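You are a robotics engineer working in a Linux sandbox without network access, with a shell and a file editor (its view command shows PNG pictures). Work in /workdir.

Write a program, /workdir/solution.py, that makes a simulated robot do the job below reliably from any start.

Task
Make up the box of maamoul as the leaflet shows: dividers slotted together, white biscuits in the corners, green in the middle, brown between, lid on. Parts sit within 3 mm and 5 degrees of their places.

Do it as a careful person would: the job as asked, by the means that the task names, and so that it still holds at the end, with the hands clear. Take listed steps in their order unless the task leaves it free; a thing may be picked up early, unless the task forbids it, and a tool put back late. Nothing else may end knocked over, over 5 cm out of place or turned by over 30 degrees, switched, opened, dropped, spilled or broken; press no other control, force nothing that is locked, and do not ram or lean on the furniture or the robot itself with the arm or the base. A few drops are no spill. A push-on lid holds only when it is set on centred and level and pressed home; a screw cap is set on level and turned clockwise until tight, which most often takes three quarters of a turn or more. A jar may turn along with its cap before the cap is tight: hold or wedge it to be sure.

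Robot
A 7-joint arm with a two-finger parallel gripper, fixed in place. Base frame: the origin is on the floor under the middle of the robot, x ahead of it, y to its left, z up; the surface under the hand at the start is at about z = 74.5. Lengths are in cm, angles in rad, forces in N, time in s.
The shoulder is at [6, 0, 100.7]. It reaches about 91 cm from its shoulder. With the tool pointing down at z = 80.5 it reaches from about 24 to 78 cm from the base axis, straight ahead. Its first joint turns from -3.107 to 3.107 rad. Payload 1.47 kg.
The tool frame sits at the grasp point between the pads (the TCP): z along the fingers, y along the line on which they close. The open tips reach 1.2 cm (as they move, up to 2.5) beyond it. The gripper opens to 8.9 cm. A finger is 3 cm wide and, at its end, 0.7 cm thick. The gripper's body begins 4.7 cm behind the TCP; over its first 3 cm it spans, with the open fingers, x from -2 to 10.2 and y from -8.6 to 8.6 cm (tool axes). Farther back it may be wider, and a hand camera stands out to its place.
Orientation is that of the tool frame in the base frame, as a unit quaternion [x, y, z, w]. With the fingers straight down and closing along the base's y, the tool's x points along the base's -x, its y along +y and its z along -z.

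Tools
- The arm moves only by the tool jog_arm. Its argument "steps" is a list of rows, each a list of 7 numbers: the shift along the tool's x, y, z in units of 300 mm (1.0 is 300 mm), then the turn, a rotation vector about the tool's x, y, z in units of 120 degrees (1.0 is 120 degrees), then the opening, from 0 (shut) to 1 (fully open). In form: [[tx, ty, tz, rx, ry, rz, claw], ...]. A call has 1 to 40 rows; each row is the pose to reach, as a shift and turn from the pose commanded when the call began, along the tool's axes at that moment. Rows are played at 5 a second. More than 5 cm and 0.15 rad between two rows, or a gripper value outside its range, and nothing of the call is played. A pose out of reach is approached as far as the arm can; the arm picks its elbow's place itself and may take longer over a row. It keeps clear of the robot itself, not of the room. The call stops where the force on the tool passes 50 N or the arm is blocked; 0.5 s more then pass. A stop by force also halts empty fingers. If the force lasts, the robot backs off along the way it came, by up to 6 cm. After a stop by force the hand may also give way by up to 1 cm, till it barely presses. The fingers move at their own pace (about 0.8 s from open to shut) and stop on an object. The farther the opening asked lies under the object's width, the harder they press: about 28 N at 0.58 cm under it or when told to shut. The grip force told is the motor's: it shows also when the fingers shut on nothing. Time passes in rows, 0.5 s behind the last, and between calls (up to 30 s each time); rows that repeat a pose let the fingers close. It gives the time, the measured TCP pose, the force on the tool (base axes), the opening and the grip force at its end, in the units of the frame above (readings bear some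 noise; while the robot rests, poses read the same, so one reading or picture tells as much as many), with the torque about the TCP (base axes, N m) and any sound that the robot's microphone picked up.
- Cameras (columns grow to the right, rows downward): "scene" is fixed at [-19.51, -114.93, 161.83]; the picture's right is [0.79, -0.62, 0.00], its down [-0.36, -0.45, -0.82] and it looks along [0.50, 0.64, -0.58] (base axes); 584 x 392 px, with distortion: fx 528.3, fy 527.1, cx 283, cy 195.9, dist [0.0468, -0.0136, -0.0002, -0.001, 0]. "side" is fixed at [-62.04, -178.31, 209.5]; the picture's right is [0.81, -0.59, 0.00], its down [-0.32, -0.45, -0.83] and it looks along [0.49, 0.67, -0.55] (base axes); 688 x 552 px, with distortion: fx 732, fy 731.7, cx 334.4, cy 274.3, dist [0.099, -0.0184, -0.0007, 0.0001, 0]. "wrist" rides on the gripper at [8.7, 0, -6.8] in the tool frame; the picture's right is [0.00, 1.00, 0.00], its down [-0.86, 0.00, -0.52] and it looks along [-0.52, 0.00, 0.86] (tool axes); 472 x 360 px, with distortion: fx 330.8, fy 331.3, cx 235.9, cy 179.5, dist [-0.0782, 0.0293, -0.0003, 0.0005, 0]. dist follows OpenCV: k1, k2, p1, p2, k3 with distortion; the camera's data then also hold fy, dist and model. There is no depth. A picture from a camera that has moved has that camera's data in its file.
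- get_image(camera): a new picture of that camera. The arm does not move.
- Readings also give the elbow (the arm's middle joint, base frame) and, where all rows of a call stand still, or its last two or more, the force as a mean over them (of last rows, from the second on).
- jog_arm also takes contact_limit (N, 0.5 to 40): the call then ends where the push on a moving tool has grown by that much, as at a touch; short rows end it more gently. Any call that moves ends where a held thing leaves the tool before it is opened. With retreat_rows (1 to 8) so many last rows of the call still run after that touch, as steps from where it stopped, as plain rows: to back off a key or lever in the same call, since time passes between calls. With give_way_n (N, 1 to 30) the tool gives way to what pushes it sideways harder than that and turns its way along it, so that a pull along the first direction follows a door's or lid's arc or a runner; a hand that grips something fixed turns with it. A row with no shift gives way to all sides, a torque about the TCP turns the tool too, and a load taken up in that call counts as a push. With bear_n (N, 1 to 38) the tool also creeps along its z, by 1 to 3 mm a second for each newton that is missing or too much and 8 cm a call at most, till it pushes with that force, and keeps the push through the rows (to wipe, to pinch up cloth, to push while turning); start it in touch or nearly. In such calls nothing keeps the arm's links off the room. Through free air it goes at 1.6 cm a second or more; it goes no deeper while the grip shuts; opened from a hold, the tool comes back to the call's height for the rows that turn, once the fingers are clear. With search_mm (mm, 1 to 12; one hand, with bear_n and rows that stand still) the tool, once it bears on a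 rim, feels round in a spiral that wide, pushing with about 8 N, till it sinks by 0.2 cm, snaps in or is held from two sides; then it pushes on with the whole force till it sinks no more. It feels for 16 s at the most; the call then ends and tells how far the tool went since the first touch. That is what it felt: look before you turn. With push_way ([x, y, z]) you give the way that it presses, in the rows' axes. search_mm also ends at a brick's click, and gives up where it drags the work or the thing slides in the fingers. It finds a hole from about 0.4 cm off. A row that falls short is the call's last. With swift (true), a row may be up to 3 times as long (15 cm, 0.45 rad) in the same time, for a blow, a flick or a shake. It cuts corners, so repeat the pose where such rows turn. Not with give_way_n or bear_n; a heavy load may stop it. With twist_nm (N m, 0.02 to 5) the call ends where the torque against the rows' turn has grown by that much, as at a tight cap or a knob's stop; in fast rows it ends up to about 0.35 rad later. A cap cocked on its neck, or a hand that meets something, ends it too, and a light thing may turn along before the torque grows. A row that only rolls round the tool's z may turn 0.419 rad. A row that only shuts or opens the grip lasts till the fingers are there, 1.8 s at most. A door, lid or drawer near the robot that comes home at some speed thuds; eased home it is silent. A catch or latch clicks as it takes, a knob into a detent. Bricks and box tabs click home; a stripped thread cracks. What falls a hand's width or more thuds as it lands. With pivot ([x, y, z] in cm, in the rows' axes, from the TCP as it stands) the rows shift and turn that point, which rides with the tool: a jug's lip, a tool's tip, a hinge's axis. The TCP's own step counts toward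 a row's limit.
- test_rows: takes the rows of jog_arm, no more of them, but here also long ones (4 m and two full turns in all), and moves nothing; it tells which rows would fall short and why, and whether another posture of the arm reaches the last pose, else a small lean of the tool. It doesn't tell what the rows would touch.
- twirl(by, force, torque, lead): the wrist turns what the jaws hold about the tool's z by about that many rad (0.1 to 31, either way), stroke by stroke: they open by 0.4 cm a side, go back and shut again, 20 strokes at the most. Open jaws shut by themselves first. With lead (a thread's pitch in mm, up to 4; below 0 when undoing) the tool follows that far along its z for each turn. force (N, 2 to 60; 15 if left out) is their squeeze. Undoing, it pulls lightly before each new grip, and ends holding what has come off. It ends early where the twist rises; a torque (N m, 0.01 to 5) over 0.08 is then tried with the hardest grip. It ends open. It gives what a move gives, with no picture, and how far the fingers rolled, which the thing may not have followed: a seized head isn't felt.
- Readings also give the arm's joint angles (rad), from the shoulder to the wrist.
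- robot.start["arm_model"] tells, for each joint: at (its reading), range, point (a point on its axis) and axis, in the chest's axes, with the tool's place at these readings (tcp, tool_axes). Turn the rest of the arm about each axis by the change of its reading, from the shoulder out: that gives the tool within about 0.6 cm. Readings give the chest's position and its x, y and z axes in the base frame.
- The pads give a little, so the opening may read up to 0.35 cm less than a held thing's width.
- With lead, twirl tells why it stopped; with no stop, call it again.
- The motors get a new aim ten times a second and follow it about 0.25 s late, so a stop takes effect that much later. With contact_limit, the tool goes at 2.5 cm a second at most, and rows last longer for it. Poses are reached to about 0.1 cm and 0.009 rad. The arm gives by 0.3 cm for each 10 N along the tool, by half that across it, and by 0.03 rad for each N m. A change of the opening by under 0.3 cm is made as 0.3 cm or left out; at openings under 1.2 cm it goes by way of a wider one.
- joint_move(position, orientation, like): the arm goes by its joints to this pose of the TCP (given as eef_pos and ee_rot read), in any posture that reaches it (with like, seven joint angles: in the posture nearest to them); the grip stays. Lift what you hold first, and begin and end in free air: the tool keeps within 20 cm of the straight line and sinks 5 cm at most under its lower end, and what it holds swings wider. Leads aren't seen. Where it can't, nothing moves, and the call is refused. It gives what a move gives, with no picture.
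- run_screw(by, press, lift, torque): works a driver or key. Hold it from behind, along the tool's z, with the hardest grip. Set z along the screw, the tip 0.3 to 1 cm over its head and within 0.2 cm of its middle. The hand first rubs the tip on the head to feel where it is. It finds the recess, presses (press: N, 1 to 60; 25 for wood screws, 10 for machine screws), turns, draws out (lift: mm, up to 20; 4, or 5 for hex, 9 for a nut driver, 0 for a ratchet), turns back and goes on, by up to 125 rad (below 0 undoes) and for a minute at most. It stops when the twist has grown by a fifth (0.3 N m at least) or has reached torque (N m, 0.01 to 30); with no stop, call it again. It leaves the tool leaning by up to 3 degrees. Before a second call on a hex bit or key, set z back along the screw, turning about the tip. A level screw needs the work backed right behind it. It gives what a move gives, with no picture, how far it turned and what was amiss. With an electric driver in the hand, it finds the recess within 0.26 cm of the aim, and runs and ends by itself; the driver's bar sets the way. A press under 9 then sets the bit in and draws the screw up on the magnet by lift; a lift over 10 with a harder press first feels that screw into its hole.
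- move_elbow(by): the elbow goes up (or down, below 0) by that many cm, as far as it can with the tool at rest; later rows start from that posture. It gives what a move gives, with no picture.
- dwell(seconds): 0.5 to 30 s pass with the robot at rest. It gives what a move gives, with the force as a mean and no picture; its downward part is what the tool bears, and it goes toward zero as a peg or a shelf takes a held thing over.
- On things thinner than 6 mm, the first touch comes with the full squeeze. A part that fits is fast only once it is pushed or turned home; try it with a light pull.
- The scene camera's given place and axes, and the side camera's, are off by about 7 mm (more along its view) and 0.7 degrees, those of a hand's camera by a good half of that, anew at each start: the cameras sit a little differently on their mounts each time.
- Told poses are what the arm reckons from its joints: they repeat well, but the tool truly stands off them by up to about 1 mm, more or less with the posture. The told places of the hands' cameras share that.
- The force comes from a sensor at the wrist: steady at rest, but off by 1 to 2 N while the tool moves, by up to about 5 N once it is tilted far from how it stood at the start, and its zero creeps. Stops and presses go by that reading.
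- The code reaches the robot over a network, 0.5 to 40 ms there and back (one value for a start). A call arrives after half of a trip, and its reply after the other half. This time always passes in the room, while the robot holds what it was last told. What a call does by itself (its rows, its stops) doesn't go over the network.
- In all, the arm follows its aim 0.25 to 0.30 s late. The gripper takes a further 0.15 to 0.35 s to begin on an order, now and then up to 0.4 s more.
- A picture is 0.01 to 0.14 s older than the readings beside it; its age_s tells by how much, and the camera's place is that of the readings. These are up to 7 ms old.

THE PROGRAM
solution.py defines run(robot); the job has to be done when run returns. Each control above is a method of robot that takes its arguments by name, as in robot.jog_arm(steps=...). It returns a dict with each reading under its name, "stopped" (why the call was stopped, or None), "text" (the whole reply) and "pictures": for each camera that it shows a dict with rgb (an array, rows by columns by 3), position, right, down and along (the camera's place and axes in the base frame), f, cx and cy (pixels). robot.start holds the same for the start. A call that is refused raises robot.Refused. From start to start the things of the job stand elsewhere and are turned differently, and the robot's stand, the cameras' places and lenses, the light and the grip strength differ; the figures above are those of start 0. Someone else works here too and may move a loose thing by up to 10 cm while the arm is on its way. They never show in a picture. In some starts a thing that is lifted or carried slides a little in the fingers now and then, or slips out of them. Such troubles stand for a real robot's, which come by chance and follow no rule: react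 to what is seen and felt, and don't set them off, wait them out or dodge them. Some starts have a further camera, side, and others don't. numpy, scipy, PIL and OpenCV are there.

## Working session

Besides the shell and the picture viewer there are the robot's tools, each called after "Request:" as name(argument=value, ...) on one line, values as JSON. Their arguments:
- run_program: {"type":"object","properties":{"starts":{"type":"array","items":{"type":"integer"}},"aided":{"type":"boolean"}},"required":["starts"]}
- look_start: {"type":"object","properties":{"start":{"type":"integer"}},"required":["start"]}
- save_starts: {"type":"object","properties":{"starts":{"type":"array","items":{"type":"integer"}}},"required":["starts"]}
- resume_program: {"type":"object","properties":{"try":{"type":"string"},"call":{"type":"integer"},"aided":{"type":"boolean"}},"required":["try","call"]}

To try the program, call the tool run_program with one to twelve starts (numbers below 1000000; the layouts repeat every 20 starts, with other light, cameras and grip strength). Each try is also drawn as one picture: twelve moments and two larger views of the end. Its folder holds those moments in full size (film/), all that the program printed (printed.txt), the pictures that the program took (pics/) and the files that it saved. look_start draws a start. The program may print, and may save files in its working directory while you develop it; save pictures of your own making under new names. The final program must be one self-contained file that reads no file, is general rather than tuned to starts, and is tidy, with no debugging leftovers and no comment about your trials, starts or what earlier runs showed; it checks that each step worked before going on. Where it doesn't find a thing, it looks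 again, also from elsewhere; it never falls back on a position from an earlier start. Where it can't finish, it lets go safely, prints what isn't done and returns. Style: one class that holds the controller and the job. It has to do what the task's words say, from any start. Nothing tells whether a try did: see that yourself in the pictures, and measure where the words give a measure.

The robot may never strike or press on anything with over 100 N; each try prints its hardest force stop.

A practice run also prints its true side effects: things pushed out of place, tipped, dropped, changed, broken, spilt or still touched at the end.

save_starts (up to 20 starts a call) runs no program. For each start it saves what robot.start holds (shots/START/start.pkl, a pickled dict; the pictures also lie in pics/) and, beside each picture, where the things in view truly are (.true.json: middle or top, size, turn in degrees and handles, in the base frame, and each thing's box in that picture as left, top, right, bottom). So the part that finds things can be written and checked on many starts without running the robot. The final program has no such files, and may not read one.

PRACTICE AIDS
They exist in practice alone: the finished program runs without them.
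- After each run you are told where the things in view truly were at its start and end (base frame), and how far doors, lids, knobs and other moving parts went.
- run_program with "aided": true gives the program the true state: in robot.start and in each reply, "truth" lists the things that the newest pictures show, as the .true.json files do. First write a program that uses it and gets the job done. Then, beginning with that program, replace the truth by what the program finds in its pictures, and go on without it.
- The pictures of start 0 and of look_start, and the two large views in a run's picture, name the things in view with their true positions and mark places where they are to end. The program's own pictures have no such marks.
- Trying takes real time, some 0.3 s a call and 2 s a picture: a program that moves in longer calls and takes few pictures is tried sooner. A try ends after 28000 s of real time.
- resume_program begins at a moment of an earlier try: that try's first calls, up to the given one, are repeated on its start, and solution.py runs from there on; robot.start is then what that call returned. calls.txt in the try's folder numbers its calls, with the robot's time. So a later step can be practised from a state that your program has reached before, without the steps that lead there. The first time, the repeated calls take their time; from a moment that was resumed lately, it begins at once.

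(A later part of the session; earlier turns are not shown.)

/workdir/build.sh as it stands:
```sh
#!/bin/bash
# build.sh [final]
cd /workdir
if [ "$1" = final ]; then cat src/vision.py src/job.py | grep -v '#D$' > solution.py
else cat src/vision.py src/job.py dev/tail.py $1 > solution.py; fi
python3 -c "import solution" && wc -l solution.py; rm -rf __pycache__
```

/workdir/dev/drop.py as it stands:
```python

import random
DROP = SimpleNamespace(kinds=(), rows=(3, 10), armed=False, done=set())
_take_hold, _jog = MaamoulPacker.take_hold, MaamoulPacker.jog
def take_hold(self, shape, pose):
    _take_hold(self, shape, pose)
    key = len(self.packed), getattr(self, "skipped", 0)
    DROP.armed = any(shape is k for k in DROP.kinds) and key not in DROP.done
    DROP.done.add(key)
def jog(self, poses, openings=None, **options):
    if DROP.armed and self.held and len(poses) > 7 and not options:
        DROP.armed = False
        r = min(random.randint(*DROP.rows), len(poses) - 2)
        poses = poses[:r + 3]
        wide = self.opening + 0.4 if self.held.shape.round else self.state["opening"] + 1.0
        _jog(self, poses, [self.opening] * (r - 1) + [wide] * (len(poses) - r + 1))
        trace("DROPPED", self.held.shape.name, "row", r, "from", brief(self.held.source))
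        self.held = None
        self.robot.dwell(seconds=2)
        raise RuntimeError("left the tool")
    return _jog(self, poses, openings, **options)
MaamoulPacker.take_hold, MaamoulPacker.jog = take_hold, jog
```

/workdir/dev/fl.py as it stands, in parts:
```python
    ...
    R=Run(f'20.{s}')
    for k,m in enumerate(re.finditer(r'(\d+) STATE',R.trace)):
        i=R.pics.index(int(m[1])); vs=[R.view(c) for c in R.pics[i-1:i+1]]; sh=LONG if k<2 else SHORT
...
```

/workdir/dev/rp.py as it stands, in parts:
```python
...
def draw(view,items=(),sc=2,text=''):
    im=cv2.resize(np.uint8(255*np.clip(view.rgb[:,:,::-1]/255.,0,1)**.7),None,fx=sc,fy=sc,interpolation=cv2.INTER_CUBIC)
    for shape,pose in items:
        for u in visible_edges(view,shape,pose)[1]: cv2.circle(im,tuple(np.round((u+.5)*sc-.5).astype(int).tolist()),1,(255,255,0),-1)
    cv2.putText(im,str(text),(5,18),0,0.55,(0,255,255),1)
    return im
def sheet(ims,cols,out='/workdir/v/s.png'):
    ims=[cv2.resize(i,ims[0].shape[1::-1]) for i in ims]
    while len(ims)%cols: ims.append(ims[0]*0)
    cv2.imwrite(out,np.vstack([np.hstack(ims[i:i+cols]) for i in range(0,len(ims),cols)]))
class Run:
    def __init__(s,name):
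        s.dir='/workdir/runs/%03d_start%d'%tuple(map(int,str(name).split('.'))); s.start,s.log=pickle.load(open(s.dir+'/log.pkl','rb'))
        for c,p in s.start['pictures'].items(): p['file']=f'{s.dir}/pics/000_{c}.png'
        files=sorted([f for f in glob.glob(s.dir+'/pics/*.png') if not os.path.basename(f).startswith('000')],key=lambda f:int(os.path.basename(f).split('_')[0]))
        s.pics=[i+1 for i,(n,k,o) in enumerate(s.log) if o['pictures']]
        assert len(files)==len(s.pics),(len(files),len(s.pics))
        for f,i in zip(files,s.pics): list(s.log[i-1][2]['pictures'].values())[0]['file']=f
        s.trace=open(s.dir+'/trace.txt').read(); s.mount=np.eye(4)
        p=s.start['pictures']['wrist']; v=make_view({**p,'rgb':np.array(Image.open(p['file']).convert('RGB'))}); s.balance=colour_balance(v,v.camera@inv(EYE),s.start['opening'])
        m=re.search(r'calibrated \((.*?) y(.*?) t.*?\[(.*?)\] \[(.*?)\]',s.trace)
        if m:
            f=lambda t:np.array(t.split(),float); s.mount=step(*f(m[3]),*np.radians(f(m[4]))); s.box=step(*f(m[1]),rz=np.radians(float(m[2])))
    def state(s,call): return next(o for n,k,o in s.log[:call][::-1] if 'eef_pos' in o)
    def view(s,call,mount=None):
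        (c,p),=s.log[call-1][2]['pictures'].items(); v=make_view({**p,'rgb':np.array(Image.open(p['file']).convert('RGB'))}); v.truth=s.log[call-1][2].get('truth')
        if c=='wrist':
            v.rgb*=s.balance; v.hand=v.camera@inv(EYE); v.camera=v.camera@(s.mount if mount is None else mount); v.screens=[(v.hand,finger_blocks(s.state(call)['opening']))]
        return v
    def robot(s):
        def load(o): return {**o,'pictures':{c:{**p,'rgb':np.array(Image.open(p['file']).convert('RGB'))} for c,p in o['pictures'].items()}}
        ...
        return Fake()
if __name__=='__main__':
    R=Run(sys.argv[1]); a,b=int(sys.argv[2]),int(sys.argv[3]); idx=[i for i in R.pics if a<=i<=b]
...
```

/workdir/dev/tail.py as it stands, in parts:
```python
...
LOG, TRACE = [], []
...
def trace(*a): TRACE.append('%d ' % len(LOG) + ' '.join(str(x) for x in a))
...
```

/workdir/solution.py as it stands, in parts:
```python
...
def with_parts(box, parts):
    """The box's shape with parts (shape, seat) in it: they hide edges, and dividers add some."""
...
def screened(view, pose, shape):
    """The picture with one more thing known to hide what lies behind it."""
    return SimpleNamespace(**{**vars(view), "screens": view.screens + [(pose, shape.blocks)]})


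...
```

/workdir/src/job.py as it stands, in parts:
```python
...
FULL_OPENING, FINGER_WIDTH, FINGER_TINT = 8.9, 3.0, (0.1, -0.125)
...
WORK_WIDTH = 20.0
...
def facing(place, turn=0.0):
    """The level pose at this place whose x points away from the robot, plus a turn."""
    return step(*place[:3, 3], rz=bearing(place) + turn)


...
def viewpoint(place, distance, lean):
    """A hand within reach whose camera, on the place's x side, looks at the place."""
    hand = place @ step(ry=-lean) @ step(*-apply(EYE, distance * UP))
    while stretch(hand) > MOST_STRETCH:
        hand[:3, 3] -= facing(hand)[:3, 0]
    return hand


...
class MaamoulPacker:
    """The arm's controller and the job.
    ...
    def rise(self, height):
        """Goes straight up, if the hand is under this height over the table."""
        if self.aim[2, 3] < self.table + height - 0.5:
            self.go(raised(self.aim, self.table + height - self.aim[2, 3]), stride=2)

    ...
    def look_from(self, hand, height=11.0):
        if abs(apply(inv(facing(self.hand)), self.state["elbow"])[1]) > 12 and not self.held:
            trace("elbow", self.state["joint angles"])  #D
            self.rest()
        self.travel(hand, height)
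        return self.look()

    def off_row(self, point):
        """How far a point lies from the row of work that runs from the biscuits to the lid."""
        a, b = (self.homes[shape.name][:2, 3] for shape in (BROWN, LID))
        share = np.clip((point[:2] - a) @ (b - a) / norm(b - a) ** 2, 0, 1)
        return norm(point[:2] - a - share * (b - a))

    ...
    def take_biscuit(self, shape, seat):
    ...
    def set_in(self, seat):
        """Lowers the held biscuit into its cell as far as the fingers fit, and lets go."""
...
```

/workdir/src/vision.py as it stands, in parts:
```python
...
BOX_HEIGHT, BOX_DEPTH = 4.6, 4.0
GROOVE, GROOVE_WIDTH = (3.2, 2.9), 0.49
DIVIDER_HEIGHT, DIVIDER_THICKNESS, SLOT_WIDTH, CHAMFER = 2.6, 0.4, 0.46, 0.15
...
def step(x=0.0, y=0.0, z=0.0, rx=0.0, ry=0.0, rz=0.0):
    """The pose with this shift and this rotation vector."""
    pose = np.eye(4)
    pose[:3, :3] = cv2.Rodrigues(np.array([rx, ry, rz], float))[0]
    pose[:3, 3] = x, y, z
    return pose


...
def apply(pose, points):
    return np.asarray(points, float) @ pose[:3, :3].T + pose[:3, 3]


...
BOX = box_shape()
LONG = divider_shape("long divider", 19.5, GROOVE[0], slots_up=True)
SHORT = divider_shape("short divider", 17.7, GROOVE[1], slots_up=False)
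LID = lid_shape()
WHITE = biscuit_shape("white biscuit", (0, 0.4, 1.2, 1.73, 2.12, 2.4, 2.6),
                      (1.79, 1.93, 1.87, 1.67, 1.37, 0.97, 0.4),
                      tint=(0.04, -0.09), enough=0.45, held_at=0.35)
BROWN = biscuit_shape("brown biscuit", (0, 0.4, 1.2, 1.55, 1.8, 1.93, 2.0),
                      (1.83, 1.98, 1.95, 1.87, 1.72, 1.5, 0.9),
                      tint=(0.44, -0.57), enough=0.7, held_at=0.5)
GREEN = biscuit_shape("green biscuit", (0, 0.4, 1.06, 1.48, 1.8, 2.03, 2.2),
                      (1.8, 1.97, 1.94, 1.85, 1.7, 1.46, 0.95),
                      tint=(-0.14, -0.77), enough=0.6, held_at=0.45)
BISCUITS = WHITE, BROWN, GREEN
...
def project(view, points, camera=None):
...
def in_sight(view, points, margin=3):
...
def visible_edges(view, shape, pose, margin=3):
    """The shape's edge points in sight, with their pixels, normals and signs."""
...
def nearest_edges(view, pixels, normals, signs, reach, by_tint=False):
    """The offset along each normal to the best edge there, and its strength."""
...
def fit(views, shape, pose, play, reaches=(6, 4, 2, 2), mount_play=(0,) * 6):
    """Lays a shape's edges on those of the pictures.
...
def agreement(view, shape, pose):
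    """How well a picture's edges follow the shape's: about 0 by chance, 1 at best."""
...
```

View /workdir/start0/pics/000_scene.png

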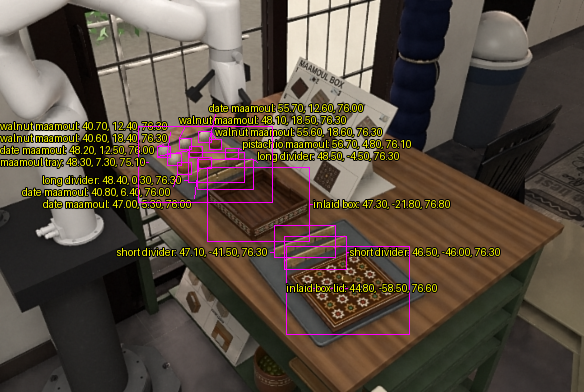

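```bash
cd /workdir
cp dev/drop.py dev/x6.py && cat >> dev/x6.py <<'E'
DROP.kinds = BISCUITS; DROP.rows = (3, 16)
_pack = MaamoulPacker.pack
def pack(self, shape, seat, **k):
    if not shape.round: return _pack(self, shape, seat, **k)
    cells = [(1, 1), (-1, 1), (1, -1), (-1, -1), (1, 0), (0, 1), (0, -1), (-1, 0), (0, 0)]
    for self.skipped, (shape, (i, j)) in enumerate(zip([WHITE] * 4 + [BROWN] * 4 + [GREEN], cells)):
        seat = step(*2 * np.array(GROOVE) * (i, j), -BOX_DEPTH, rz=np.pi / 2 - (0.66 * i * j if j else i * np.pi / 2))
        try: self.take_biscuit(shape, seat); self.set_in(seat)
        except (RuntimeError, LookupError) as e: trace("E", e)
        self.rise(10); self.opening = FULL_OPENING
        mid = step(*self.hand[:2, 3], self.table)
        for turn in (-0.7, 0.7): self.look_from(viewpoint(facing(mid, turn), 26, 0.3))
        T = LOG[-1][2]["truth"]
        trace("STATE", np.round(apply(inv(self.box), mid[:3, 3]), 1)[:2], [(t["name"][:1], *np.round(apply(inv(self.box), t["centre"]) + [0, 0, 4.6], 1).tolist(), t["tilt"]) for t in T if t["name"].endswith("maamoul")])
    raise LookupError("end of test")
MaamoulPacker.pack = pack
print = lambda t: trace("PRINT", t[:60]) if "Traceback" not in t else __import__("builtins").print(t)
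E
./build.sh dev/x6.py
```

```text
1229 solution.py
```

Request:
run_program(starts=[1,3,5,12], aided=true)

```text
start 1: the program ran to its end; ended at 510 s after 278 calls; force stops 0; side effects: none; picture: runs/022_start1/film.png
truly, at the start (base frame, cm): inlaid box middle [53.1, -8.1, 76.8], turned -90.0 degrees; long divider middle [48.0, 14.8, 76.3], turned -2.0 degrees; short divider middle [42.9, -26.4, 76.3], turned 9.0 degrees; long divider middle [47.8, 10.0, 76.3], turned -2.0 degrees; short divider middle [43.6, -30.9, 76.3], turned 9.0 degrees; walnut maamoul middle [41.2, 33.3, 76.3], turned -92.0 degrees; walnut maamoul middle [41.0, 27.3, 76.3], turned -55.0 degrees; walnut maamoul middle [48.7, 33.0, 76.3], turned -18.0 degrees; walnut maamoul middle [56.2, 32.7, 76.3], turned 19.0 degrees; date maamoul middle [40.7, 21.3, 76.0], turned -92.0 degrees; date maamoul middle [48.5, 27.0, 76.0], turned -55.0 degrees; date maamoul middle [48.2, 21.0, 76.0], turned -18.0 degrees; date maamoul middle [56.0, 26.7, 76.0], turned 19.0 degrees; pistachio maamoul middle [55.7, 20.7, 76.1], turned -92.0 degrees; inlaid box lid middle [45.7, -43.3, 76.6], turned 9.0 degrees; maamoul tray middle [48.3, 21.8, 75.1], turned -92.0 degrees
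truly, at the end (base frame, cm): inlaid box middle [53.3, -8.3, 76.8], turned -90.0 degrees; long divider middle [50.5, -8.3, 76.4], turned -90.0 degrees; short divider middle [53.4, -11.5, 76.4], turned 0.0 degrees; long divider middle [56.3, -8.3, 76.4], turned -90.0 degrees; short divider middle [53.4, -5.1, 76.4], turned 0.0 degrees; walnut maamoul middle [43.4, 21.1, 77.2], turned -82.0 degrees; walnut maamoul middle [38.5, 28.9, 76.3], turned -57.0 degrees; walnut maamoul middle [48.7, 32.9, 76.3], turned -18.0 degrees; walnut maamoul middle [56.2, 32.6, 76.3], turned 19.0 degrees; date maamoul middle [40.1, 21.1, 76.0], turned -94.0 degrees; date maamoul middle [49.7, 15.9, 76.0], turned -87.0 degrees; date maamoul middle [48.2, 20.9, 76.0], turned -18.0 degrees; date maamoul middle [51.1, 5.0, 76.2], turned 122.0 degrees; pistachio maamoul middle [55.1, 16.7, 76.6], turned -95.0 degrees; inlaid box lid middle [45.7, -43.4, 76.6], turned 9.0 degrees; maamoul tray middle [48.3, 21.7, 75.1], turned -92.0 degrees

start 3: the program ran to its end; ended at 555 s after 304 calls; force stops 0; side effects: none; picture: runs/022_start3/film.png
truly, at the start (base frame, cm): inlaid box middle [47.4, 6.6, 76.8], turned -109.0 degrees; long divider middle [49.5, 30.2, 76.3], turned 0.0 degrees; short divider middle [45.9, -12.9, 76.3], turned 5.0 degrees; long divider middle [49.5, 25.4, 76.3], turned 0.0 degrees; short divider middle [46.3, -17.5, 76.3], turned 5.0 degrees; walnut maamoul middle [42.0, 48.4, 76.3], turned -90.0 degrees; walnut maamoul middle [42.0, 42.4, 76.3], turned -53.0 degrees; walnut maamoul middle [49.5, 48.4, 76.3], turned -16.0 degrees; walnut maamoul middle [57.0, 48.4, 76.3], turned 21.0 degrees; date maamoul middle [42.0, 36.4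, 76.0], turned -90.0 degrees; date maamoul middle [49.5, 42.4, 76.0], turned -53.0 degrees; date maamoul middle [49.5, 36.4, 76.0], turned -16.0 degrees; date maamoul middle [57.0, 42.4, 76.0], turned 21.0 degrees; pistachio maamoul middle [57.0, 36.4, 76.1], turned -90.0 degrees; inlaid box lid middle [47.4, -30.0, 76.6], turned 5.0 degrees; divider tray middle [47.0, -25.0, 75.1], turned -85.0 degrees
truly, at the end (base frame, cm): inlaid box middle [47.5, 6.7, 76.8], turned -109.0 degrees; long divider middle [44.7, 7.6, 76.4], turned 71.0 degrees; short divider middle [46.4, 3.6, 76.4], turned -19.0 degrees; long divider middle [50.2, 5.7, 76.4], turned 71.0 degrees; short divider middle [48.5, 9.7, 76.4], turned -19.0 degrees; walnut maamoul middle [46.8, 33.6, 76.3], turned -90.0 degrees; walnut maamoul middle [37.5, 18.9, 75.9], turned -159.0 degrees; walnut maamoul middle [43.9, 13.6, 76.5], turned 67.0 degrees; walnut maamoul middle [57.0, 48.4, 76.3], turned 21.0 degrees; date maamoul middle [42.0, 36.4, 76.0], turned -90.0 degrees; date maamoul middle [46.7, 22.1, 76.7], turned -115.0 degrees; date maamoul middle [49.5, 36.5, 76.0], turned -16.0 degrees; date maamoul middle [52.8, 26.1, 76.4], turned 45.0 degrees; pistachio maamoul middle [52.5, 20.8, 76.4], turned -123.0 degrees; inlaid box lid middle [47.4, -30.0, 76.6], turned 5.0 degrees; maamoul tray middle [49.5, 37.2, 75.1], turned -90.0 degrees

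start 5: the program ran to its end; ended at 578 s after 322 calls; force stops 0; side effects: none; picture: runs/022_start5/film.png
truly, at the start (base frame, cm): inlaid box middle [49.9, 23.8, 76.8], turned -50.0 degrees; long divider middle [34.8, 42.2, 76.3], turned 45.0 degrees; short divider middle [64.9, 12.7, 76.3], turned 36.0 degrees; long divider middle [38.2, 38.8, 76.3], turned 45.0 degrees; short divider middle [67.6, 8.9, 76.3], turned 36.0 degrees; walnut maamoul middle [16.7, 49.8, 76.3], turned -45.0 degrees; walnut maamoul middle [20.9, 45.5, 76.3], turned -8.0 degrees; walnut maamoul middle [22.0, 55.1, 76.3], turned 29.0 degrees; walnut maamoul middle [27.3, 60.4, 76.3], turned 66.0 degrees; date maamoul middle [25.2, 41.3, 76.0], turned -45.0 degrees; date maamoul middle [26.2, 50.9, 76.0], turned -8.0 degrees; date maamoul middle [30.5, 46.6, 76.0], turned 29.0 degrees; date maamoul middle [31.5, 56.2, 76.0], turned 66.0 degrees; pistachio maamoul middle [35.8, 51.9, 76.1], turned -45.0 degrees; inlaid box lid middle [75.0, -1.3, 76.6], turned 36.0 degrees; maamoul tray middle [29.9, 47.2, 75.1], turned -45.0 degrees
truly, at the end (base frame, cm): inlaid box middle [49.9, 23.7, 76.8], turned -50.0 degrees; long divider middle [47.7, 21.8, 76.4], turned -50.0 degrees; short divider middle [52.0, 21.3, 76.4], turned 40.0 degrees; long divider middle [52.2, 25.6, 76.4], turned -50.0 degrees; short divider middle [47.9, 26.2, 76.4], turned 40.0 degrees; walnut maamoul middle [33.9, 37.3, 76.8], turned -88.0 degrees; walnut maamoul middle [36.4, 29.4, 76.4], turned 0.0 degrees; walnut maamoul middle [38.4, 41.9, 76.3], turned 24.0 degrees; walnut maamoul middle [27.3, 60.4, 76.3], turned 66.0 degrees; date maamoul middle [41.8, 33.0, 75.5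], turned -60.0 degrees; date maamoul middle [33.7, 40.3, 77.0], turned -12.0 degrees; date maamoul middle [38.6, 36.8, 76.4], turned 66.0 degrees; date maamoul middle [31.5, 56.2, 76.0], turned 66.0 degrees; pistachio maamoul middle [46.6, 39.8, 76.0], turned 30.0 degrees; inlaid box lid middle [75.0, -1.3, 76.6], turned 36.0 degrees; maamoul tray middle [29.9, 47.2, 75.1], turned -45.0 degrees

start 12: the program ran to its end; ended at 529 s after 297 calls; force stops 0; side effects: none; picture: runs/022_start12/film.png
truly, at the start (base frame, cm): inlaid box middle [51.1, 27.4, 76.8], turned -47.0 degrees; long divider middle [33.4, 41.1, 76.3], turned 46.0 degrees; short divider middle [64.8, 13.2, 76.3], turned 31.0 degrees; long divider middle [36.9, 37.8, 76.3], turned 46.0 degrees; short divider middle [67.1, 9.3, 76.3], turned 31.0 degrees; walnut maamoul middle [15.2, 48.5, 76.3], turned -44.0 degrees; walnut maamoul middle [19.5, 44.3, 76.3], turned -7.0 degrees; walnut maamoul middle [20.4, 53.9, 76.3], turned 30.0 degrees; walnut maamoul middle [25.6, 59.2, 76.3], turned 67.0 degrees; date maamoul middle [23.7, 40.1, 76.0], turned -44.0 degrees; date maamoul middle [24.7, 49.7, 76.0], turned -7.0 degrees; date maamoul middle [29.0, 45.5, 76.0], turned 30.0 degrees; date maamoul middle [29.9, 55.0, 76.0], turned 67.0 degrees; pistachio maamoul middle [34.2, 50.8, 76.1], turned -44.0 degrees; inlaid box lid middle [73.6, -1.5, 76.6], turned 31.0 degrees; maamoul tray middle [28.4, 46.0, 75.1], turned -44.0 degrees
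truly, at the end (base frame, cm): inlaid box middle [51.2, 27.3, 76.8], turned -46.0 degrees; long divider middle [49.1, 25.3, 76.4], turned -46.0 degrees; short divider middle [53.4, 25.0, 76.4], turned 44.0 degrees; long divider middle [53.3, 29.3, 76.4], turned -46.0 degrees; short divider middle [49.0, 29.6, 76.4], turned 44.0 degrees; walnut maamoul middle [43.8, 28.2, 76.5], turned -48.0 degrees; walnut maamoul middle [27.3, 41.8, 76.9], turned -13.0 degrees; walnut maamoul middle [44.6, 38.7, 76.2], turned 65.0 degrees; walnut maamoul middle [27.8, 49.0, 76.5], turned -95.0 degrees; date maamoul middle [38.7, 36.5, 76.4], turned -31.0 degrees; date maamoul middle [24.2, 49.6, 76.0], turned -6.0 degrees; date maamoul middle [29.1, 45.5, 76.0], turned 30.0 degrees; date maamoul middle [41.9, 40.8, 77.0], turned 55.0 degrees; pistachio maamoul middle [34.7, 49.9, 76.1], turned -49.0 degrees; inlaid box lid middle [73.7, -1.6, 76.6], turned 31.0 degrees; maamoul tray middle [28.4, 46.0, 75.1], turned -44.0 degrees
```

```bash
cd /workdir && cp keep/solution_019.py solution.py && python3 - <<'E'
import re,ast
for s in (1,3,5,12):
    t=open(f'runs/022_start{s}/trace.txt').read().split('\n'); seen=[]
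    print('start',s); first=True
    for l in t:
        if 'DROPPED' in l: d=' '.join(l.split()[2:6:3])
        if ' E ' in l and 'left' not in l: d=l[:50]
        if 'STATE' in l:
            L=ast.literal_eval(l[l.index('[(')  :]) if '[(' in l else []
            new=[x for x in L if not any(x[0]==y[0] and abs(x[1]-y[1])+abs(x[2]-y[2])<0.6 and abs(x[4]-y[4])<5 for y in seen)]
            if first: new=[x for x in new if x[4]]; first=False
            seen+=L
            print('  ',l.split()[0],d,new)
E
```

```text
start 1
   117 112 E the white biscuit is not where it was []
   138 white 3 []
   161 white 6 [('w', -32.6, -10.4, 2.6, 34)]
   185 white 4 [('w', -29.1, -9.7, 2.7, 48)]
   201 brown 8 [('d', -24.2, -3.6, 1.5, 0)]
   224 brown 5 [('d', -35.6, 5.8, 1.5, 180)]
   245 brown 15 [('d', -13.3, -2.3, 1.7, 29)]
   258 253 E the fingers met something by the brown biscu []
   276 green 6 [('p', -25.0, 1.8, 2.1, 16)]
start 3
   123 white 12 []
   147 white 10 [('w', -25.1, -9.7, 2.3, 24)]
   171 white 15 [('w', -25.2, -9.5, 1.7, 0), ('w', -8.3, -13.5, 1.3, 138)]
   187 white 13 [('w', -5.4, -5.7, 1.9, 175)]
   208 brown 11 [('d', -19.9, -6.2, 1.4, 0)]
   230 brown 4 []
   252 brown 6 [('d', -14.3, -5.9, 2.1, 0)]
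   277 brown 11 [('d', -20.1, -1.4, 1.8, 14)]
   302 green 10 [('p', -15.0, 0.1, 1.8, 33)]
start 5
   125 white 11 [('w', -23.6, -2.9, 2.2, 15)]
   148 white 12 [('w', -21.4, 3.0, 1.8, 0)]
   175 white 13 [('w', -13.1, -6.5, 1.9, 24)]
   207 white 5 [('w', -20.5, -3.2, 2.3, 17)]
   232 brown 3 [('d', -29.8, -7.7, 1.5, 0)]
   252 brown 7 [('d', -12.2, 1.4, 1.9, 38)]
   281 brown 9 [('d', -23.3, -1.8, 2.5, 49)]
   304 brown 9 [('d', -17.3, -0.1, 1.9, 13)]
   320 green 12 [('d', -12.4, -0.1, 1.0, 0), ('p', -14.5, 8.0, 1.5, 151)]
start 12
   122 white 16 [('w', -12.2, 2.7, 1.7, 98)]
   149 white 7 [('w', -26.8, -7.1, 2.4, 28), ('d', -32.7, -8.2, 1.4, 0)]
   174 white 16 [('w', -5.6, -4.7, 1.9, 138)]
   192 white 6 [('w', -31.7, -1.7, 1.9, 141)]
   213 brown 12 [('w', -12.6, 3.2, 1.6, 112), ('d', -16.0, 2.7, 2.4, 101)]
   233 brown 4 [('d', -31.7, -7.9, 1.4, 0)]
   244 239 E the fingers met something by the brown biscu [('w', -31.7, -1.9, 1.9, 147)]
   272 brown 11 [('d', -15.1, -2.6, 1.8, 16)]
   295 green 4 [('p', -27.5, 3.7, 1.5, 0)]
```

```bash
cd /workdir
python3 - <<'E'
import pickle,glob,re
for d in sorted(glob.glob('runs/0[12]*')):
    try: s,log=pickle.load(open(d+'/log.pkl','rb'))
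    except Exception: continue
    out=[]
    for i,(n,k,o) in enumerate(log):
        st=o.get('stopped') or ''
        if 'left the tool' in st and n=='jog_arm' and len({r[6] for r in k['steps']})==1: out.append((i+1,st[:22],len(k['steps']),o['time'],o['eef_pos']))
    if out: print(d,out)
E
for s in 1 3 5 12; do grep -E 'DROPPED|STATE' runs/020_start$s/trace.txt | sed 's/ divider//; s/from.*//' | cut -c1-170; done
```

```text
runs/014_start1 [(140, 'stopped in row 7: the ', 21, 279.1, [50.31, 25.83, 83.63])]
runs/014_start10 [(175, 'stopped in row 9: the ', 22, 354.5, [32.38, 63.87, 83.69])]
runs/015_start2 [(110, 'stopped in row 4: the ', 22, 214.3, [17.34, 48.54, 83.48]), (153, 'stopped in row 5: the ', 22, 304.7, [18.6, 58.74, 83.53]), (165, 'stopped in row 2: the ', 22, 330.3, [18.17, 59.15, 79.64])]
runs/016_start2 [(131, 'stopped in row 4: the ', 5, 207.9, [17.28, 49.12, 77.62])]
runs/018_start18 [(88, 'stopped in row 4: the ', 16, 165.8, [49.64, -15.94, 84.12]), (299, 'stopped in row 5: the ', 21, 588.9, [49.24, -27.83, 85.05])]
runs/018_start27 [(48, 'stopped in row 4: the ', 18, 87.4, [51.55, 19.32, 84.05])]
runs/018_start6 [(259, 'stopped in row 3: the ', 20, 512.9, [31.94, 55.84, 82.16])]
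29 DROPPED long row 3 
34 STATE [('long ', [-22.8, -5.3, -2.8], 88, 0, [75.0, 77.6]), ('long ', [-18.0, -5.6, -2.8], 88, 0, [75.0, 77.6])]
44 DROPPED long row 7 
49 STATE [('long ', [-22.8, -5.3, -2.8], 88, 0, [75.0, 77.6]), ('long ', [-14.6, -4.4, -3.2], 79, 85, [75.5, 76.3])]
59 DROPPED short row 6 
64 STATE [('short', [11.1, -5.9, -3.3], -87, 6, [74.5, 77.1]), ('short', [22.9, -9.4, -2.8], -81, 0, [75.0, 77.6])]
74 DROPPED short row 8 
79 STATE [('short', [12.1, -6.0, -3.7], -86, 57, [74.4, 76.3]), ('short', [12.9, -5.1, -3.8], -83, 57, [74.4, 76.2])]
28 DROPPED long row 8 
33 STATE [('long ', [-22.9, -5.9, -2.9], -71, 0, [75.0, 77.6]), ('long ', [-6.9, 0.7, -0.8], -34, 101, [75.1, 81.7])]
43 DROPPED long row 6 
49 STATE [('long ', [-15.7, -4.3, -3.3], -57, 92, [75.6, 76.3]), ('long ', [-6.9, 0.7, -0.8], -34, 101, [75.1, 81.7])]
59 DROPPED short row 3 
65 STATE [('short', [21.1, 5.8, -4.0], -67, 90, [75.0, 75.4]), ('short', [23.1, 6.8, -2.9], -66, 0, [75.0, 77.6])]
76 DROPPED short row 10 
81 STATE [('short', [21.1, 5.8, -4.0], -67, 90, [75.0, 75.4]), ('short', [5.1, 1.5, -1.7], -78, 93, [75.1, 79.9])]
28 DROPPED long row 10 
33 STATE [('long ', [-23.8, 0.3, -2.8], -85, 0, [75.0, 77.6]), ('long ', [-5.6, -0.3, -1.4], 61, 104, [75.1, 80.3])]
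43 DROPPED long row 4 
48 STATE [('long ', [-20.6, -0.1, -3.4], 88, 90, [75.0, 76.4]), ('long ', [-5.6, -0.3, -1.4], 61, 104, [75.1, 80.3])]
58 DROPPED short row 4 
64 STATE [('short', [13.2, 4.0, -4.4], 84, 90, [74.5, 74.9]), ('short', [22.8, 4.3, -2.8], 86, 0, [75.0, 77.6])]
74 DROPPED short row 6 
80 STATE [('short', [13.3, 4.1, -4.4], 85, 90, [74.5, 74.9]), ('short', [12.9, 3.1, -3.7], 80, 107, [74.6, 76.2])]
29 DROPPED long row 8 
34 STATE [('long ', [-22.0, -3.3, -2.9], -88, 0, [75.0, 77.6]), ('long ', [-13.9, -1.9, -3.3], 83, 90, [75.7, 76.1])]
44 DROPPED long row 3 
49 STATE [('long ', [-22.0, -3.4, -2.9], -88, 5, [75.0, 77.6]), ('long ', [-13.9, -1.9, -3.3], 83, 90, [75.7, 76.1])]
59 DROPPED short row 4 
64 STATE [('short', [18.0, -0.1, -3.2], 65, 90, [75.7, 76.2]), ('short', [24.2, -0.8, -2.9], 77, 0, [75.0, 77.6])]
74 DROPPED short row 7 
79 STATE [('short', [18.0, -0.1, -3.2], 65, 90, [75.7, 76.2]), ('short', [13.8, -0.6, -3.4], 82, 1, [74.5, 77.1])]
```

```bash
cd /workdir && cat > dev/tb.py <<'E'
exec(open('/workdir/dev/rp.py').read().split("if __name__")[0])
KIND={'w':WHITE,'d':BROWN,'p':GREEN}
def cases():
    for s in (1,3,5,12):
        R=Run(f'22.{s}'); seen=[]
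        for m in re.finditer(r'(\d+) STATE',R.trace):
            c=int(m[1]); i=R.pics.index(c); views=[R.view(R.pics[i-1]),R.view(c)]
            for t in views[1].truth:
                if t['name'].endswith('maamoul') and not any(norm(np.subtract(t['centre'],u['centre']))<.5 and abs(t['tilt']-u['tilt'])<8 for u in seen) and all(in_sight(v,np.array([t['centre']]),30)[0] for v in views):
                    seen.append(t); yield R,s,c,views,t
if __name__=='__main__':
    ims=[]
    for R,s,c,views,t in cases():
        if t['tilt']>45:
            for v in views:
                u=project(v,np.array([t['centre']]))[0]; im=cv2.getRectSubPix(draw(v,(),2),(180,180),tuple(2*u)); cv2.putText(im,f"{s}.{c} {t['name'][0]}{t['tilt']}",(2,12),0,.45,(0,255,255),1); ims.append(im)
    sheet(ims,6)
E
python3 dev/tb.py
```

```text
(no output)
```

View /workdir/v/s.png

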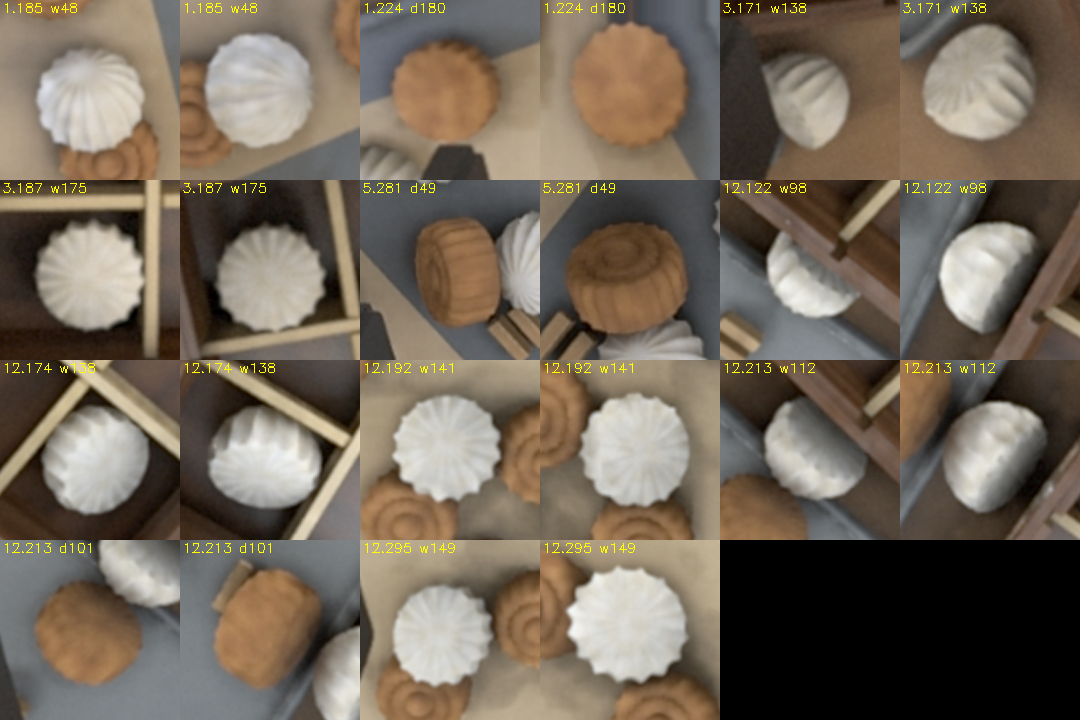

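```bash
cd /workdir && nproc && cat > dev/tb2.py <<'E'
exec(open('/workdir/dev/tb.py').read().split("if __name__==")[0])
from multiprocessing import Pool
cv2.setNumThreads(1)
def closeness(view,shape,pose):
    _,px,n,sg=visible_edges(view,shape,pose)
    if not len(px): return 0
    off,st=nearest_edges(view,px,n,sg,5,True)
    return np.sum(np.clip(st/12,0,1)/(1+(off/1.2)**2))/max(len(px),shape.least)
def work(c):
    s,call,views,t=c; shape=KIND[t['name'][0]]; mid=step(*np.add(t['centre'],[.2,-.2,.2]))
    out=[];t0=time.time()
    for tilt,n in ((0,1),(.8,5),(1.6,7),(2.4,5),(3.14,1)):
        for k in range(n):
            p=mid@step(rz=2*np.pi*k/n)@step(ry=tilt)@step(z=-shape.height/2)
            p=fit(views,shape,p,(1,1,1,.4,.4,0),(14,10,7,5,4,3,3))[0]
            out.append((np.mean([closeness(v,shape,p) for v in views]),np.mean([agreement(v,shape,p) for v in views]),np.degrees(np.arccos(p[2,2]))))
    a=max(out); b=max(out,key=lambda o:o[1]); alt=max([o for o in out if abs(o[2]-a[2])>50]+[(0,0,0)])
    return f"{s}.{call} {t['name'][0]}{t['tilt']}: close {a[2]:.0f} ({a[0]:.2f} vs {alt[0]:.2f}) agr {b[2]:.0f} ({b[1]:.2f})", t['tilt'],a[2],b[2],time.time()-t0
C=[(s,c,v,t) for R,s,c,v,t in cases()]
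with Pool() as p: res=p.map(work,C)
for r in res:
    if r[1]>40 or abs(r[1]-r[2])>25: print(r[0])
print(len(res),'bad by closeness',sum(abs(r[1]-r[2])>25 for r in res),'by agreement',sum(abs(r[1]-r[3])>25 for r in res),np.mean([r[4] for r in res]))
E
OMP_NUM_THREADS=1 python3 dev/tb2.py
```

```text
2
1.117 w0: close 42 (0.81 vs 0.80) agr 42 (0.88)
1.117 w0: close 144 (0.78 vs 0.77) agr 31 (0.85)
1.117 w0: close 40 (0.74 vs 0.74) agr 141 (0.87)
1.117 d0: close 36 (0.91 vs 0.90) agr 175 (0.95)
1.117 d0: close 46 (0.89 vs 0.89) agr 171 (0.95)
1.117 d0: close 50 (0.91 vs 0.90) agr 145 (0.94)
1.161 w34: close 168 (0.77 vs 0.76) agr 38 (0.89)
1.185 w48: close 168 (0.77 vs 0.77) agr 23 (0.90)
1.185 p0: close 140 (0.88 vs 0.86) agr 140 (0.96)
1.201 d0: close 39 (0.86 vs 0.86) agr 39 (0.95)
1.224 d180: close 173 (0.90 vs 0.89) agr 173 (0.96)
1.258 d0: close 48 (0.59 vs 0.59) agr 35 (0.47)
1.276 d29: close 155 (0.72 vs 0.65) agr 153 (0.85)
1.276 p16: close 173 (0.81 vs 0.80) agr 147 (0.93)
3.123 w0: close 170 (0.65 vs 0.65) agr 170 (0.89)
3.147 d0: close 162 (0.88 vs 0.86) agr 131 (0.96)
3.147 d0: close 170 (0.80 vs 0.79) agr 170 (0.91)
3.171 w138: close 75 (0.72 vs 0.72) agr 148 (0.92)
3.187 w175: close 152 (0.60 vs 0.58) agr 163 (0.92)
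3.208 w0: close 177 (0.65 vs 0.64) agr 138 (0.82)
3.208 d0: close 142 (0.93 vs 0.93) agr 13 (0.98)
3.252 d0: close 153 (0.72 vs 0.72) agr 146 (0.91)
3.277 d14: close 173 (0.78 vs 0.77) agr 18 (0.92)
3.302 p33: close 146 (0.58 vs 0.54) agr 27 (0.94)
5.125 w15: close 148 (0.68 vs 0.65) agr 170 (0.83)
5.148 w0: close 31 (0.67 vs 0.66) agr 150 (0.86)
5.175 w24: close 165 (0.70 vs 0.69) agr 162 (0.86)
5.232 d0: close 29 (0.89 vs 0.87) agr 151 (0.95)
5.281 d49: close 137 (0.73 vs 0.68) agr 136 (0.91)
5.304 d13: close 168 (0.73 vs 0.72) agr 28 (0.94)
5.320 d0: close 31 (0.68 vs 0.66) agr 158 (0.63)
12.122 w98: close 69 (0.58 vs 0.56) agr 69 (0.67)
12.149 d0: close 161 (0.81 vs 0.80) agr 141 (0.90)
12.149 p0: close 147 (0.83 vs 0.80) agr 147 (0.96)
12.174 w138: close 141 (0.65 vs 0.60) agr 140 (0.81)
12.192 w141: close 138 (0.70 vs 0.69) agr 170 (0.93)
12.192 d0: close 27 (0.72 vs 0.71) agr 27 (0.70)
12.192 d0: close 141 (0.90 vs 0.90) agr 167 (0.96)
12.213 w112: close 158 (0.54 vs 0.52) agr 158 (0.65)
12.213 d101: close 103 (0.84 vs 0.72) agr 103 (0.93)
12.272 d16: close 163 (0.82 vs 0.82) agr 163 (0.95)
12.295 w149: close 2 (0.79 vs 0.76) agr 143 (0.91)
50 bad by closeness 37 by agreement 36 0.45473962783813476
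```

```bash
cd /workdir && python3 - <<'E'
exec(open('/workdir/dev/rp.py').read().split("if __name__")[0])
D={}
for s in (1,3,5,12):
    R=Run(f'22.{s}'); c=int(re.findall(r'(\d+) STATE',R.trace)[-1])
    T=R.start['truth']; sup=np.mean([t['centre'] for t in T if t['name']=='date maamoul'],0); lid=[t['centre'] for t in T if t['name'].endswith('lid')][0]
    D[s]=dict(at=R.state(c)['eef_pos'],mount=R.mount.tolist(),box=R.box.tolist(),sup=sup.tolist(),lid=lid); print(s,c)
open('dev/x7.py','w').write('DATA='+repr(D)+'''
def restore(self):
    d = min(DATA.values(), key=lambda d: norm(np.subtract(d["at"], self.hand[:3, 3])))
    self.mount, self.box = np.array(d["mount"]), np.array(d["box"]); self.table = self.box[2, 3] - BOX_HEIGHT
    self.homes = {s.name: step(*d["sup"][:2], self.table) for s in BISCUITS}
    self.homes.update({LID.name: step(*d["lid"][:2], self.table), BOX.name: self.box})
    self.homes[LONG.name] = 0.55 * self.homes[BROWN.name] + 0.45 * self.box; self.homes[SHORT.name] = 0.6 * self.homes[LID.name] + 0.4 * self.box
    top = DIVIDER_HEIGHT - BOX_DEPTH
    self.packed = [(LONG, step(y=s * GROOVE[1], z=top)) for s in (1, -1)] + [(SHORT, step(x=s * GROOVE[0], z=top, rz=np.pi / 2)) for s in (1, -1)]
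_init = MaamoulPacker.__init__
def init(self, robot):
    robot.start = {**robot.dwell(seconds=0.5), "pictures": robot.get_image(camera="wrist")["pictures"]}
    _init(self, robot)
MaamoulPacker.__init__ = init
#EXPERIMENT
def experiment(self):
    restore(self)
    self.look_from(viewpoint(facing(self.homes[LONG.name]), 42, 0.4))
    T = [t for t in LOG[-1][2]["truth"] if t["name"].endswith("maamoul")]
    for t in T:
        n = 0
        for turn in (-2.3, -1.6, -0.9, 0, 0.9, 1.6, 2.3):
            hand = viewpoint(facing(step(*t["centre"]), turn), 18, -0.3)
            camera = apply(hand, (10, 0, 6))
            if max(apply(inv(self.box), camera)[1] - 12, self.off_row(camera) - WORK_WIDTH) < 0:
                self.look_from(hand, 10); n += 1
        trace("SET", n, t)
MaamoulPacker.run = experiment
''')
E
./build.sh dev/x7.py; tail -3 runs/022_start12/calls.txt | cut -c1-150
```

```text
1 276
3 302
5 320
12 295
1218 solution.py
295 526.6 s get_image
296 527.7 s jog_arm
297 529.4 s joint_move
```

Request:
resume_program(try="022_start12", call=295, aided=true)

```text
start 12: the program ran to its end; ended at 755 s after 132 calls; force stops 0; side effects: none; picture: runs/023_start12/film.png
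truly, at the start (base frame, cm): inlaid box middle [51.1, 27.4, 76.8], turned -47.0 degrees; long divider middle [33.4, 41.1, 76.3], turned 46.0 degrees; short divider middle [64.8, 13.2, 76.3], turned 31.0 degrees; long divider middle [36.9, 37.8, 76.3], turned 46.0 degrees; short divider middle [67.1, 9.3, 76.3], turned 31.0 degrees; walnut maamoul middle [15.2, 48.5, 76.3], turned -44.0 degrees; walnut maamoul middle [19.5, 44.3, 76.3], turned -7.0 degrees; walnut maamoul middle [20.4, 53.9, 76.3], turned 30.0 degrees; walnut maamoul middle [25.6, 59.2, 76.3], turned 67.0 degrees; date maamoul middle [23.7, 40.1, 76.0], turned -44.0 degrees; date maamoul middle [24.7, 49.7, 76.0], turned -7.0 degrees; date maamoul middle [29.0, 45.5, 76.0], turned 30.0 degrees; date maamoul middle [29.9, 55.0, 76.0], turned 67.0 degrees; pistachio maamoul middle [34.2, 50.8, 76.1], turned -44.0 degrees; inlaid box lid middle [73.6, -1.5, 76.6], turned 31.0 degrees; maamoul tray middle [28.4, 46.0, 75.1], turned -44.0 degrees
truly, at the end (base frame, cm): inlaid box middle [51.2, 27.3, 76.8], turned -46.0 degrees; long divider middle [49.1, 25.3, 76.4], turned -46.0 degrees; short divider middle [53.4, 25.0, 76.4], turned 44.0 degrees; long divider middle [53.3, 29.3, 76.4], turned -46.0 degrees; short divider middle [49.0, 29.6, 76.4], turned 44.0 degrees; walnut maamoul middle [43.8, 28.2, 76.5], turned -48.0 degrees; walnut maamoul middle [27.3, 41.8, 76.9], turned -13.0 degrees; walnut maamoul middle [44.6, 38.7, 76.2], turned 65.0 degrees; walnut maamoul middle [27.8, 49.0, 76.5], turned -95.0 degrees; date maamoul middle [38.7, 36.5, 76.4], turned -31.0 degrees; date maamoul middle [24.2, 49.6, 76.0], turned -6.0 degrees; date maamoul middle [29.1, 45.5, 76.0], turned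 30.0 degrees; date maamoul middle [41.9, 40.8, 77.0], turned 55.0 degrees; pistachio maamoul middle [34.7, 49.9, 76.1], turned -49.0 degrees; inlaid box lid middle [73.7, -1.6, 76.6], turned 31.0 degrees; maamoul tray middle [28.4, 46.0, 75.1], turned -44.0 degrees
```

Request:
resume_program(try="022_start5", call=320, aided=true)

```text
start 5: the program ran to its end; ended at 790 s after 110 calls; force stops 0; side effects: none; picture: runs/024_start5/film.png
truly, at the start (base frame, cm): inlaid box middle [49.9, 23.8, 76.8], turned -50.0 degrees; long divider middle [34.8, 42.2, 76.3], turned 45.0 degrees; short divider middle [64.9, 12.7, 76.3], turned 36.0 degrees; long divider middle [38.2, 38.8, 76.3], turned 45.0 degrees; short divider middle [67.6, 8.9, 76.3], turned 36.0 degrees; walnut maamoul middle [16.7, 49.8, 76.3], turned -45.0 degrees; walnut maamoul middle [20.9, 45.5, 76.3], turned -8.0 degrees; walnut maamoul middle [22.0, 55.1, 76.3], turned 29.0 degrees; walnut maamoul middle [27.3, 60.4, 76.3], turned 66.0 degrees; date maamoul middle [25.2, 41.3, 76.0], turned -45.0 degrees; date maamoul middle [26.2, 50.9, 76.0], turned -8.0 degrees; date maamoul middle [30.5, 46.6, 76.0], turned 29.0 degrees; date maamoul middle [31.5, 56.2, 76.0], turned 66.0 degrees; pistachio maamoul middle [35.8, 51.9, 76.1], turned -45.0 degrees; inlaid box lid middle [75.0, -1.3, 76.6], turned 36.0 degrees; maamoul tray middle [29.9, 47.2, 75.1], turned -45.0 degrees
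truly, at the end (base frame, cm): inlaid box middle [49.9, 23.7, 76.8], turned -50.0 degrees; long divider middle [47.7, 21.8, 76.4], turned -50.0 degrees; short divider middle [52.0, 21.3, 76.4], turned 40.0 degrees; long divider middle [52.2, 25.6, 76.4], turned -50.0 degrees; short divider middle [47.9, 26.2, 76.4], turned 40.0 degrees; walnut maamoul middle [33.9, 37.3, 76.8], turned -88.0 degrees; walnut maamoul middle [36.4, 29.4, 76.4], turned 0.0 degrees; walnut maamoul middle [38.4, 41.9, 76.3], turned 24.0 degrees; walnut maamoul middle [27.3, 60.4, 76.3], turned 66.0 degrees; date maamoul middle [41.8, 33.0, 75.5], turned -60.0 degrees; date maamoul middle [33.7, 40.3, 77.0], turned -12.0 degrees; date maamoul middle [38.6, 36.8, 76.4], turned 66.0 degrees; date maamoul middle [31.5, 56.2, 76.0], turned 66.0 degrees; pistachio maamoul middle [46.6, 39.8, 76.0], turned 30.0 degrees; inlaid box lid middle [75.0, -1.3, 76.6], turned 36.0 degrees; maamoul tray middle [29.9, 47.2, 75.1], turned -45.0 degrees
```

Request:
resume_program(try="022_start3", call=302, aided=true)

```text
start 3: the program ran to its end; ended at 784 s after 134 calls; force stops 0; side effects: none; picture: runs/025_start3/film.png
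truly, at the start (base frame, cm): inlaid box middle [47.4, 6.6, 76.8], turned -109.0 degrees; long divider middle [49.5, 30.2, 76.3], turned 0.0 degrees; short divider middle [45.9, -12.9, 76.3], turned 5.0 degrees; long divider middle [49.5, 25.4, 76.3], turned 0.0 degrees; short divider middle [46.3, -17.5, 76.3], turned 5.0 degrees; walnut maamoul middle [42.0, 48.4, 76.3], turned -90.0 degrees; walnut maamoul middle [42.0, 42.4, 76.3], turned -53.0 degrees; walnut maamoul middle [49.5, 48.4, 76.3], turned -16.0 degrees; walnut maamoul middle [57.0, 48.4, 76.3], turned 21.0 degrees; date maamoul middle [42.0, 36.4, 76.0], turned -90.0 degrees; date maamoul middle [49.5, 42.4, 76.0], turned -53.0 degrees; date maamoul middle [49.5, 36.4, 76.0], turned -16.0 degrees; date maamoul middle [57.0, 42.4, 76.0], turned 21.0 degrees; pistachio maamoul middle [57.0, 36.4, 76.1], turned -90.0 degrees; inlaid box lid middle [47.4, -30.0, 76.6], turned 5.0 degrees; divider tray middle [47.0, -25.0, 75.1], turned -85.0 degrees
truly, at the end (base frame, cm): inlaid box middle [47.5, 6.7, 76.8], turned -109.0 degrees; long divider middle [44.8, 7.6, 76.4], turned 71.0 degrees; short divider middle [46.5, 3.7, 76.4], turned -19.0 degrees; long divider middle [50.2, 5.7, 76.4], turned 71.0 degrees; short divider middle [48.6, 9.7, 76.4], turned -19.0 degrees; walnut maamoul middle [46.2, 34.4, 77.0], turned -97.0 degrees; walnut maamoul middle [42.3, 8.3, 76.5], turned -127.0 degrees; walnut maamoul middle [43.7, 14.6, 76.5], turned 69.0 degrees; walnut maamoul middle [57.0, 48.4, 76.3], turned 21.0 degrees; date maamoul middle [42.0, 36.4, 76.0], turned -90.0 degrees; date maamoul middle [46.8, 23.2, 76.4], turned -121.0 degrees; date maamoul middle [49.6, 36.4, 76.0], turned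 -15.0 degrees; date maamoul middle [52.4, 24.7, 76.0], turned 52.0 degrees; pistachio maamoul middle [51.9, 20.5, 76.3], turned -118.0 degrees; inlaid box lid middle [47.4, -30.0, 76.6], turned 5.0 degrees; maamoul tray middle [49.5, 37.2, 75.1], turned -90.0 degrees
```

```bash
cd /workdir && cp keep/solution_019.py solution.py; ls runs/023_start12/pics | head -3; cat > dev/tb3.py <<'E'
exec(open('/workdir/dev/rp.py').read().split("if __name__")[0])
import ast
KIND={'w':WHITE,'d':BROWN,'p':GREEN}
def cases():
    for r,s in ((23,12),(24,5),(25,3)):
        R=Run(f'{r}.{s}'); R0=Run(f'22.{s}'); R.mount=R0.mount
        top = DIVIDER_HEIGHT - BOX_DEPTH
        whole=with_parts(BOX,[(LONG, step(y=k * GROOVE[1], z=top)) for k in (1, -1)] + [(SHORT, step(x=k * GROOVE[0], z=top, rz=np.pi / 2)) for k in (1, -1)])
        for m in re.finditer(r'(\d+) SET (\d+) (.*)',R.trace):
            c,n,t=int(m[1]),int(m[2]),ast.literal_eval(m[3]); i=R.pics.index(c)
            yield s,c,[screened(R.view(k),R0.box,whole) for k in R.pics[i-n+1:i+1]],t
if __name__=='__main__':
    ims=[]
    for s,c,views,t in cases():
        print(s,c,len(views),t['name'][0],t['tilt'],end=' | ')
        if t['tilt']>90:
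            for v in (views+views)[:7]:
                u=project(v,np.array([t['centre']]))[0]; im=cv2.getRectSubPix(draw(v,(),1.5),(150,150),tuple(1.5*u)); cv2.putText(im,f"{s}.{c} {t['name'][0]}{t['tilt']}",(2,12),0,.45,(0,255,255),1); ims.append(im)
    sheet(ims,7)
E
sed -i "s|for c,p in s.start\['pictures'\].items(): p\['file'\]=f'{s.dir}/pics/000_{c}.png'|for c,p in s.start['pictures'].items(): p['file']=sorted(glob.glob(f'{s.dir}/pics/*_{c}.png'))[0]|" dev/rp.py
python3 dev/tb3.py
```

```text
339_wrist.json
339_wrist.png
341_wrist.jsonTraceback (most recent call last):
  File "/workdir/dev/tb3.py", line 14, in <module>
    for s,c,views,t in cases():
                       ~~~~~^^
  File "/workdir/dev/tb3.py", line 6, in cases
    R=Run(f'{r}.{s}'); R0=Run(f'22.{s}'); R.mount=R0.mount
  File "<string>", line 21, in __init__
AssertionError: (60, 59)
```

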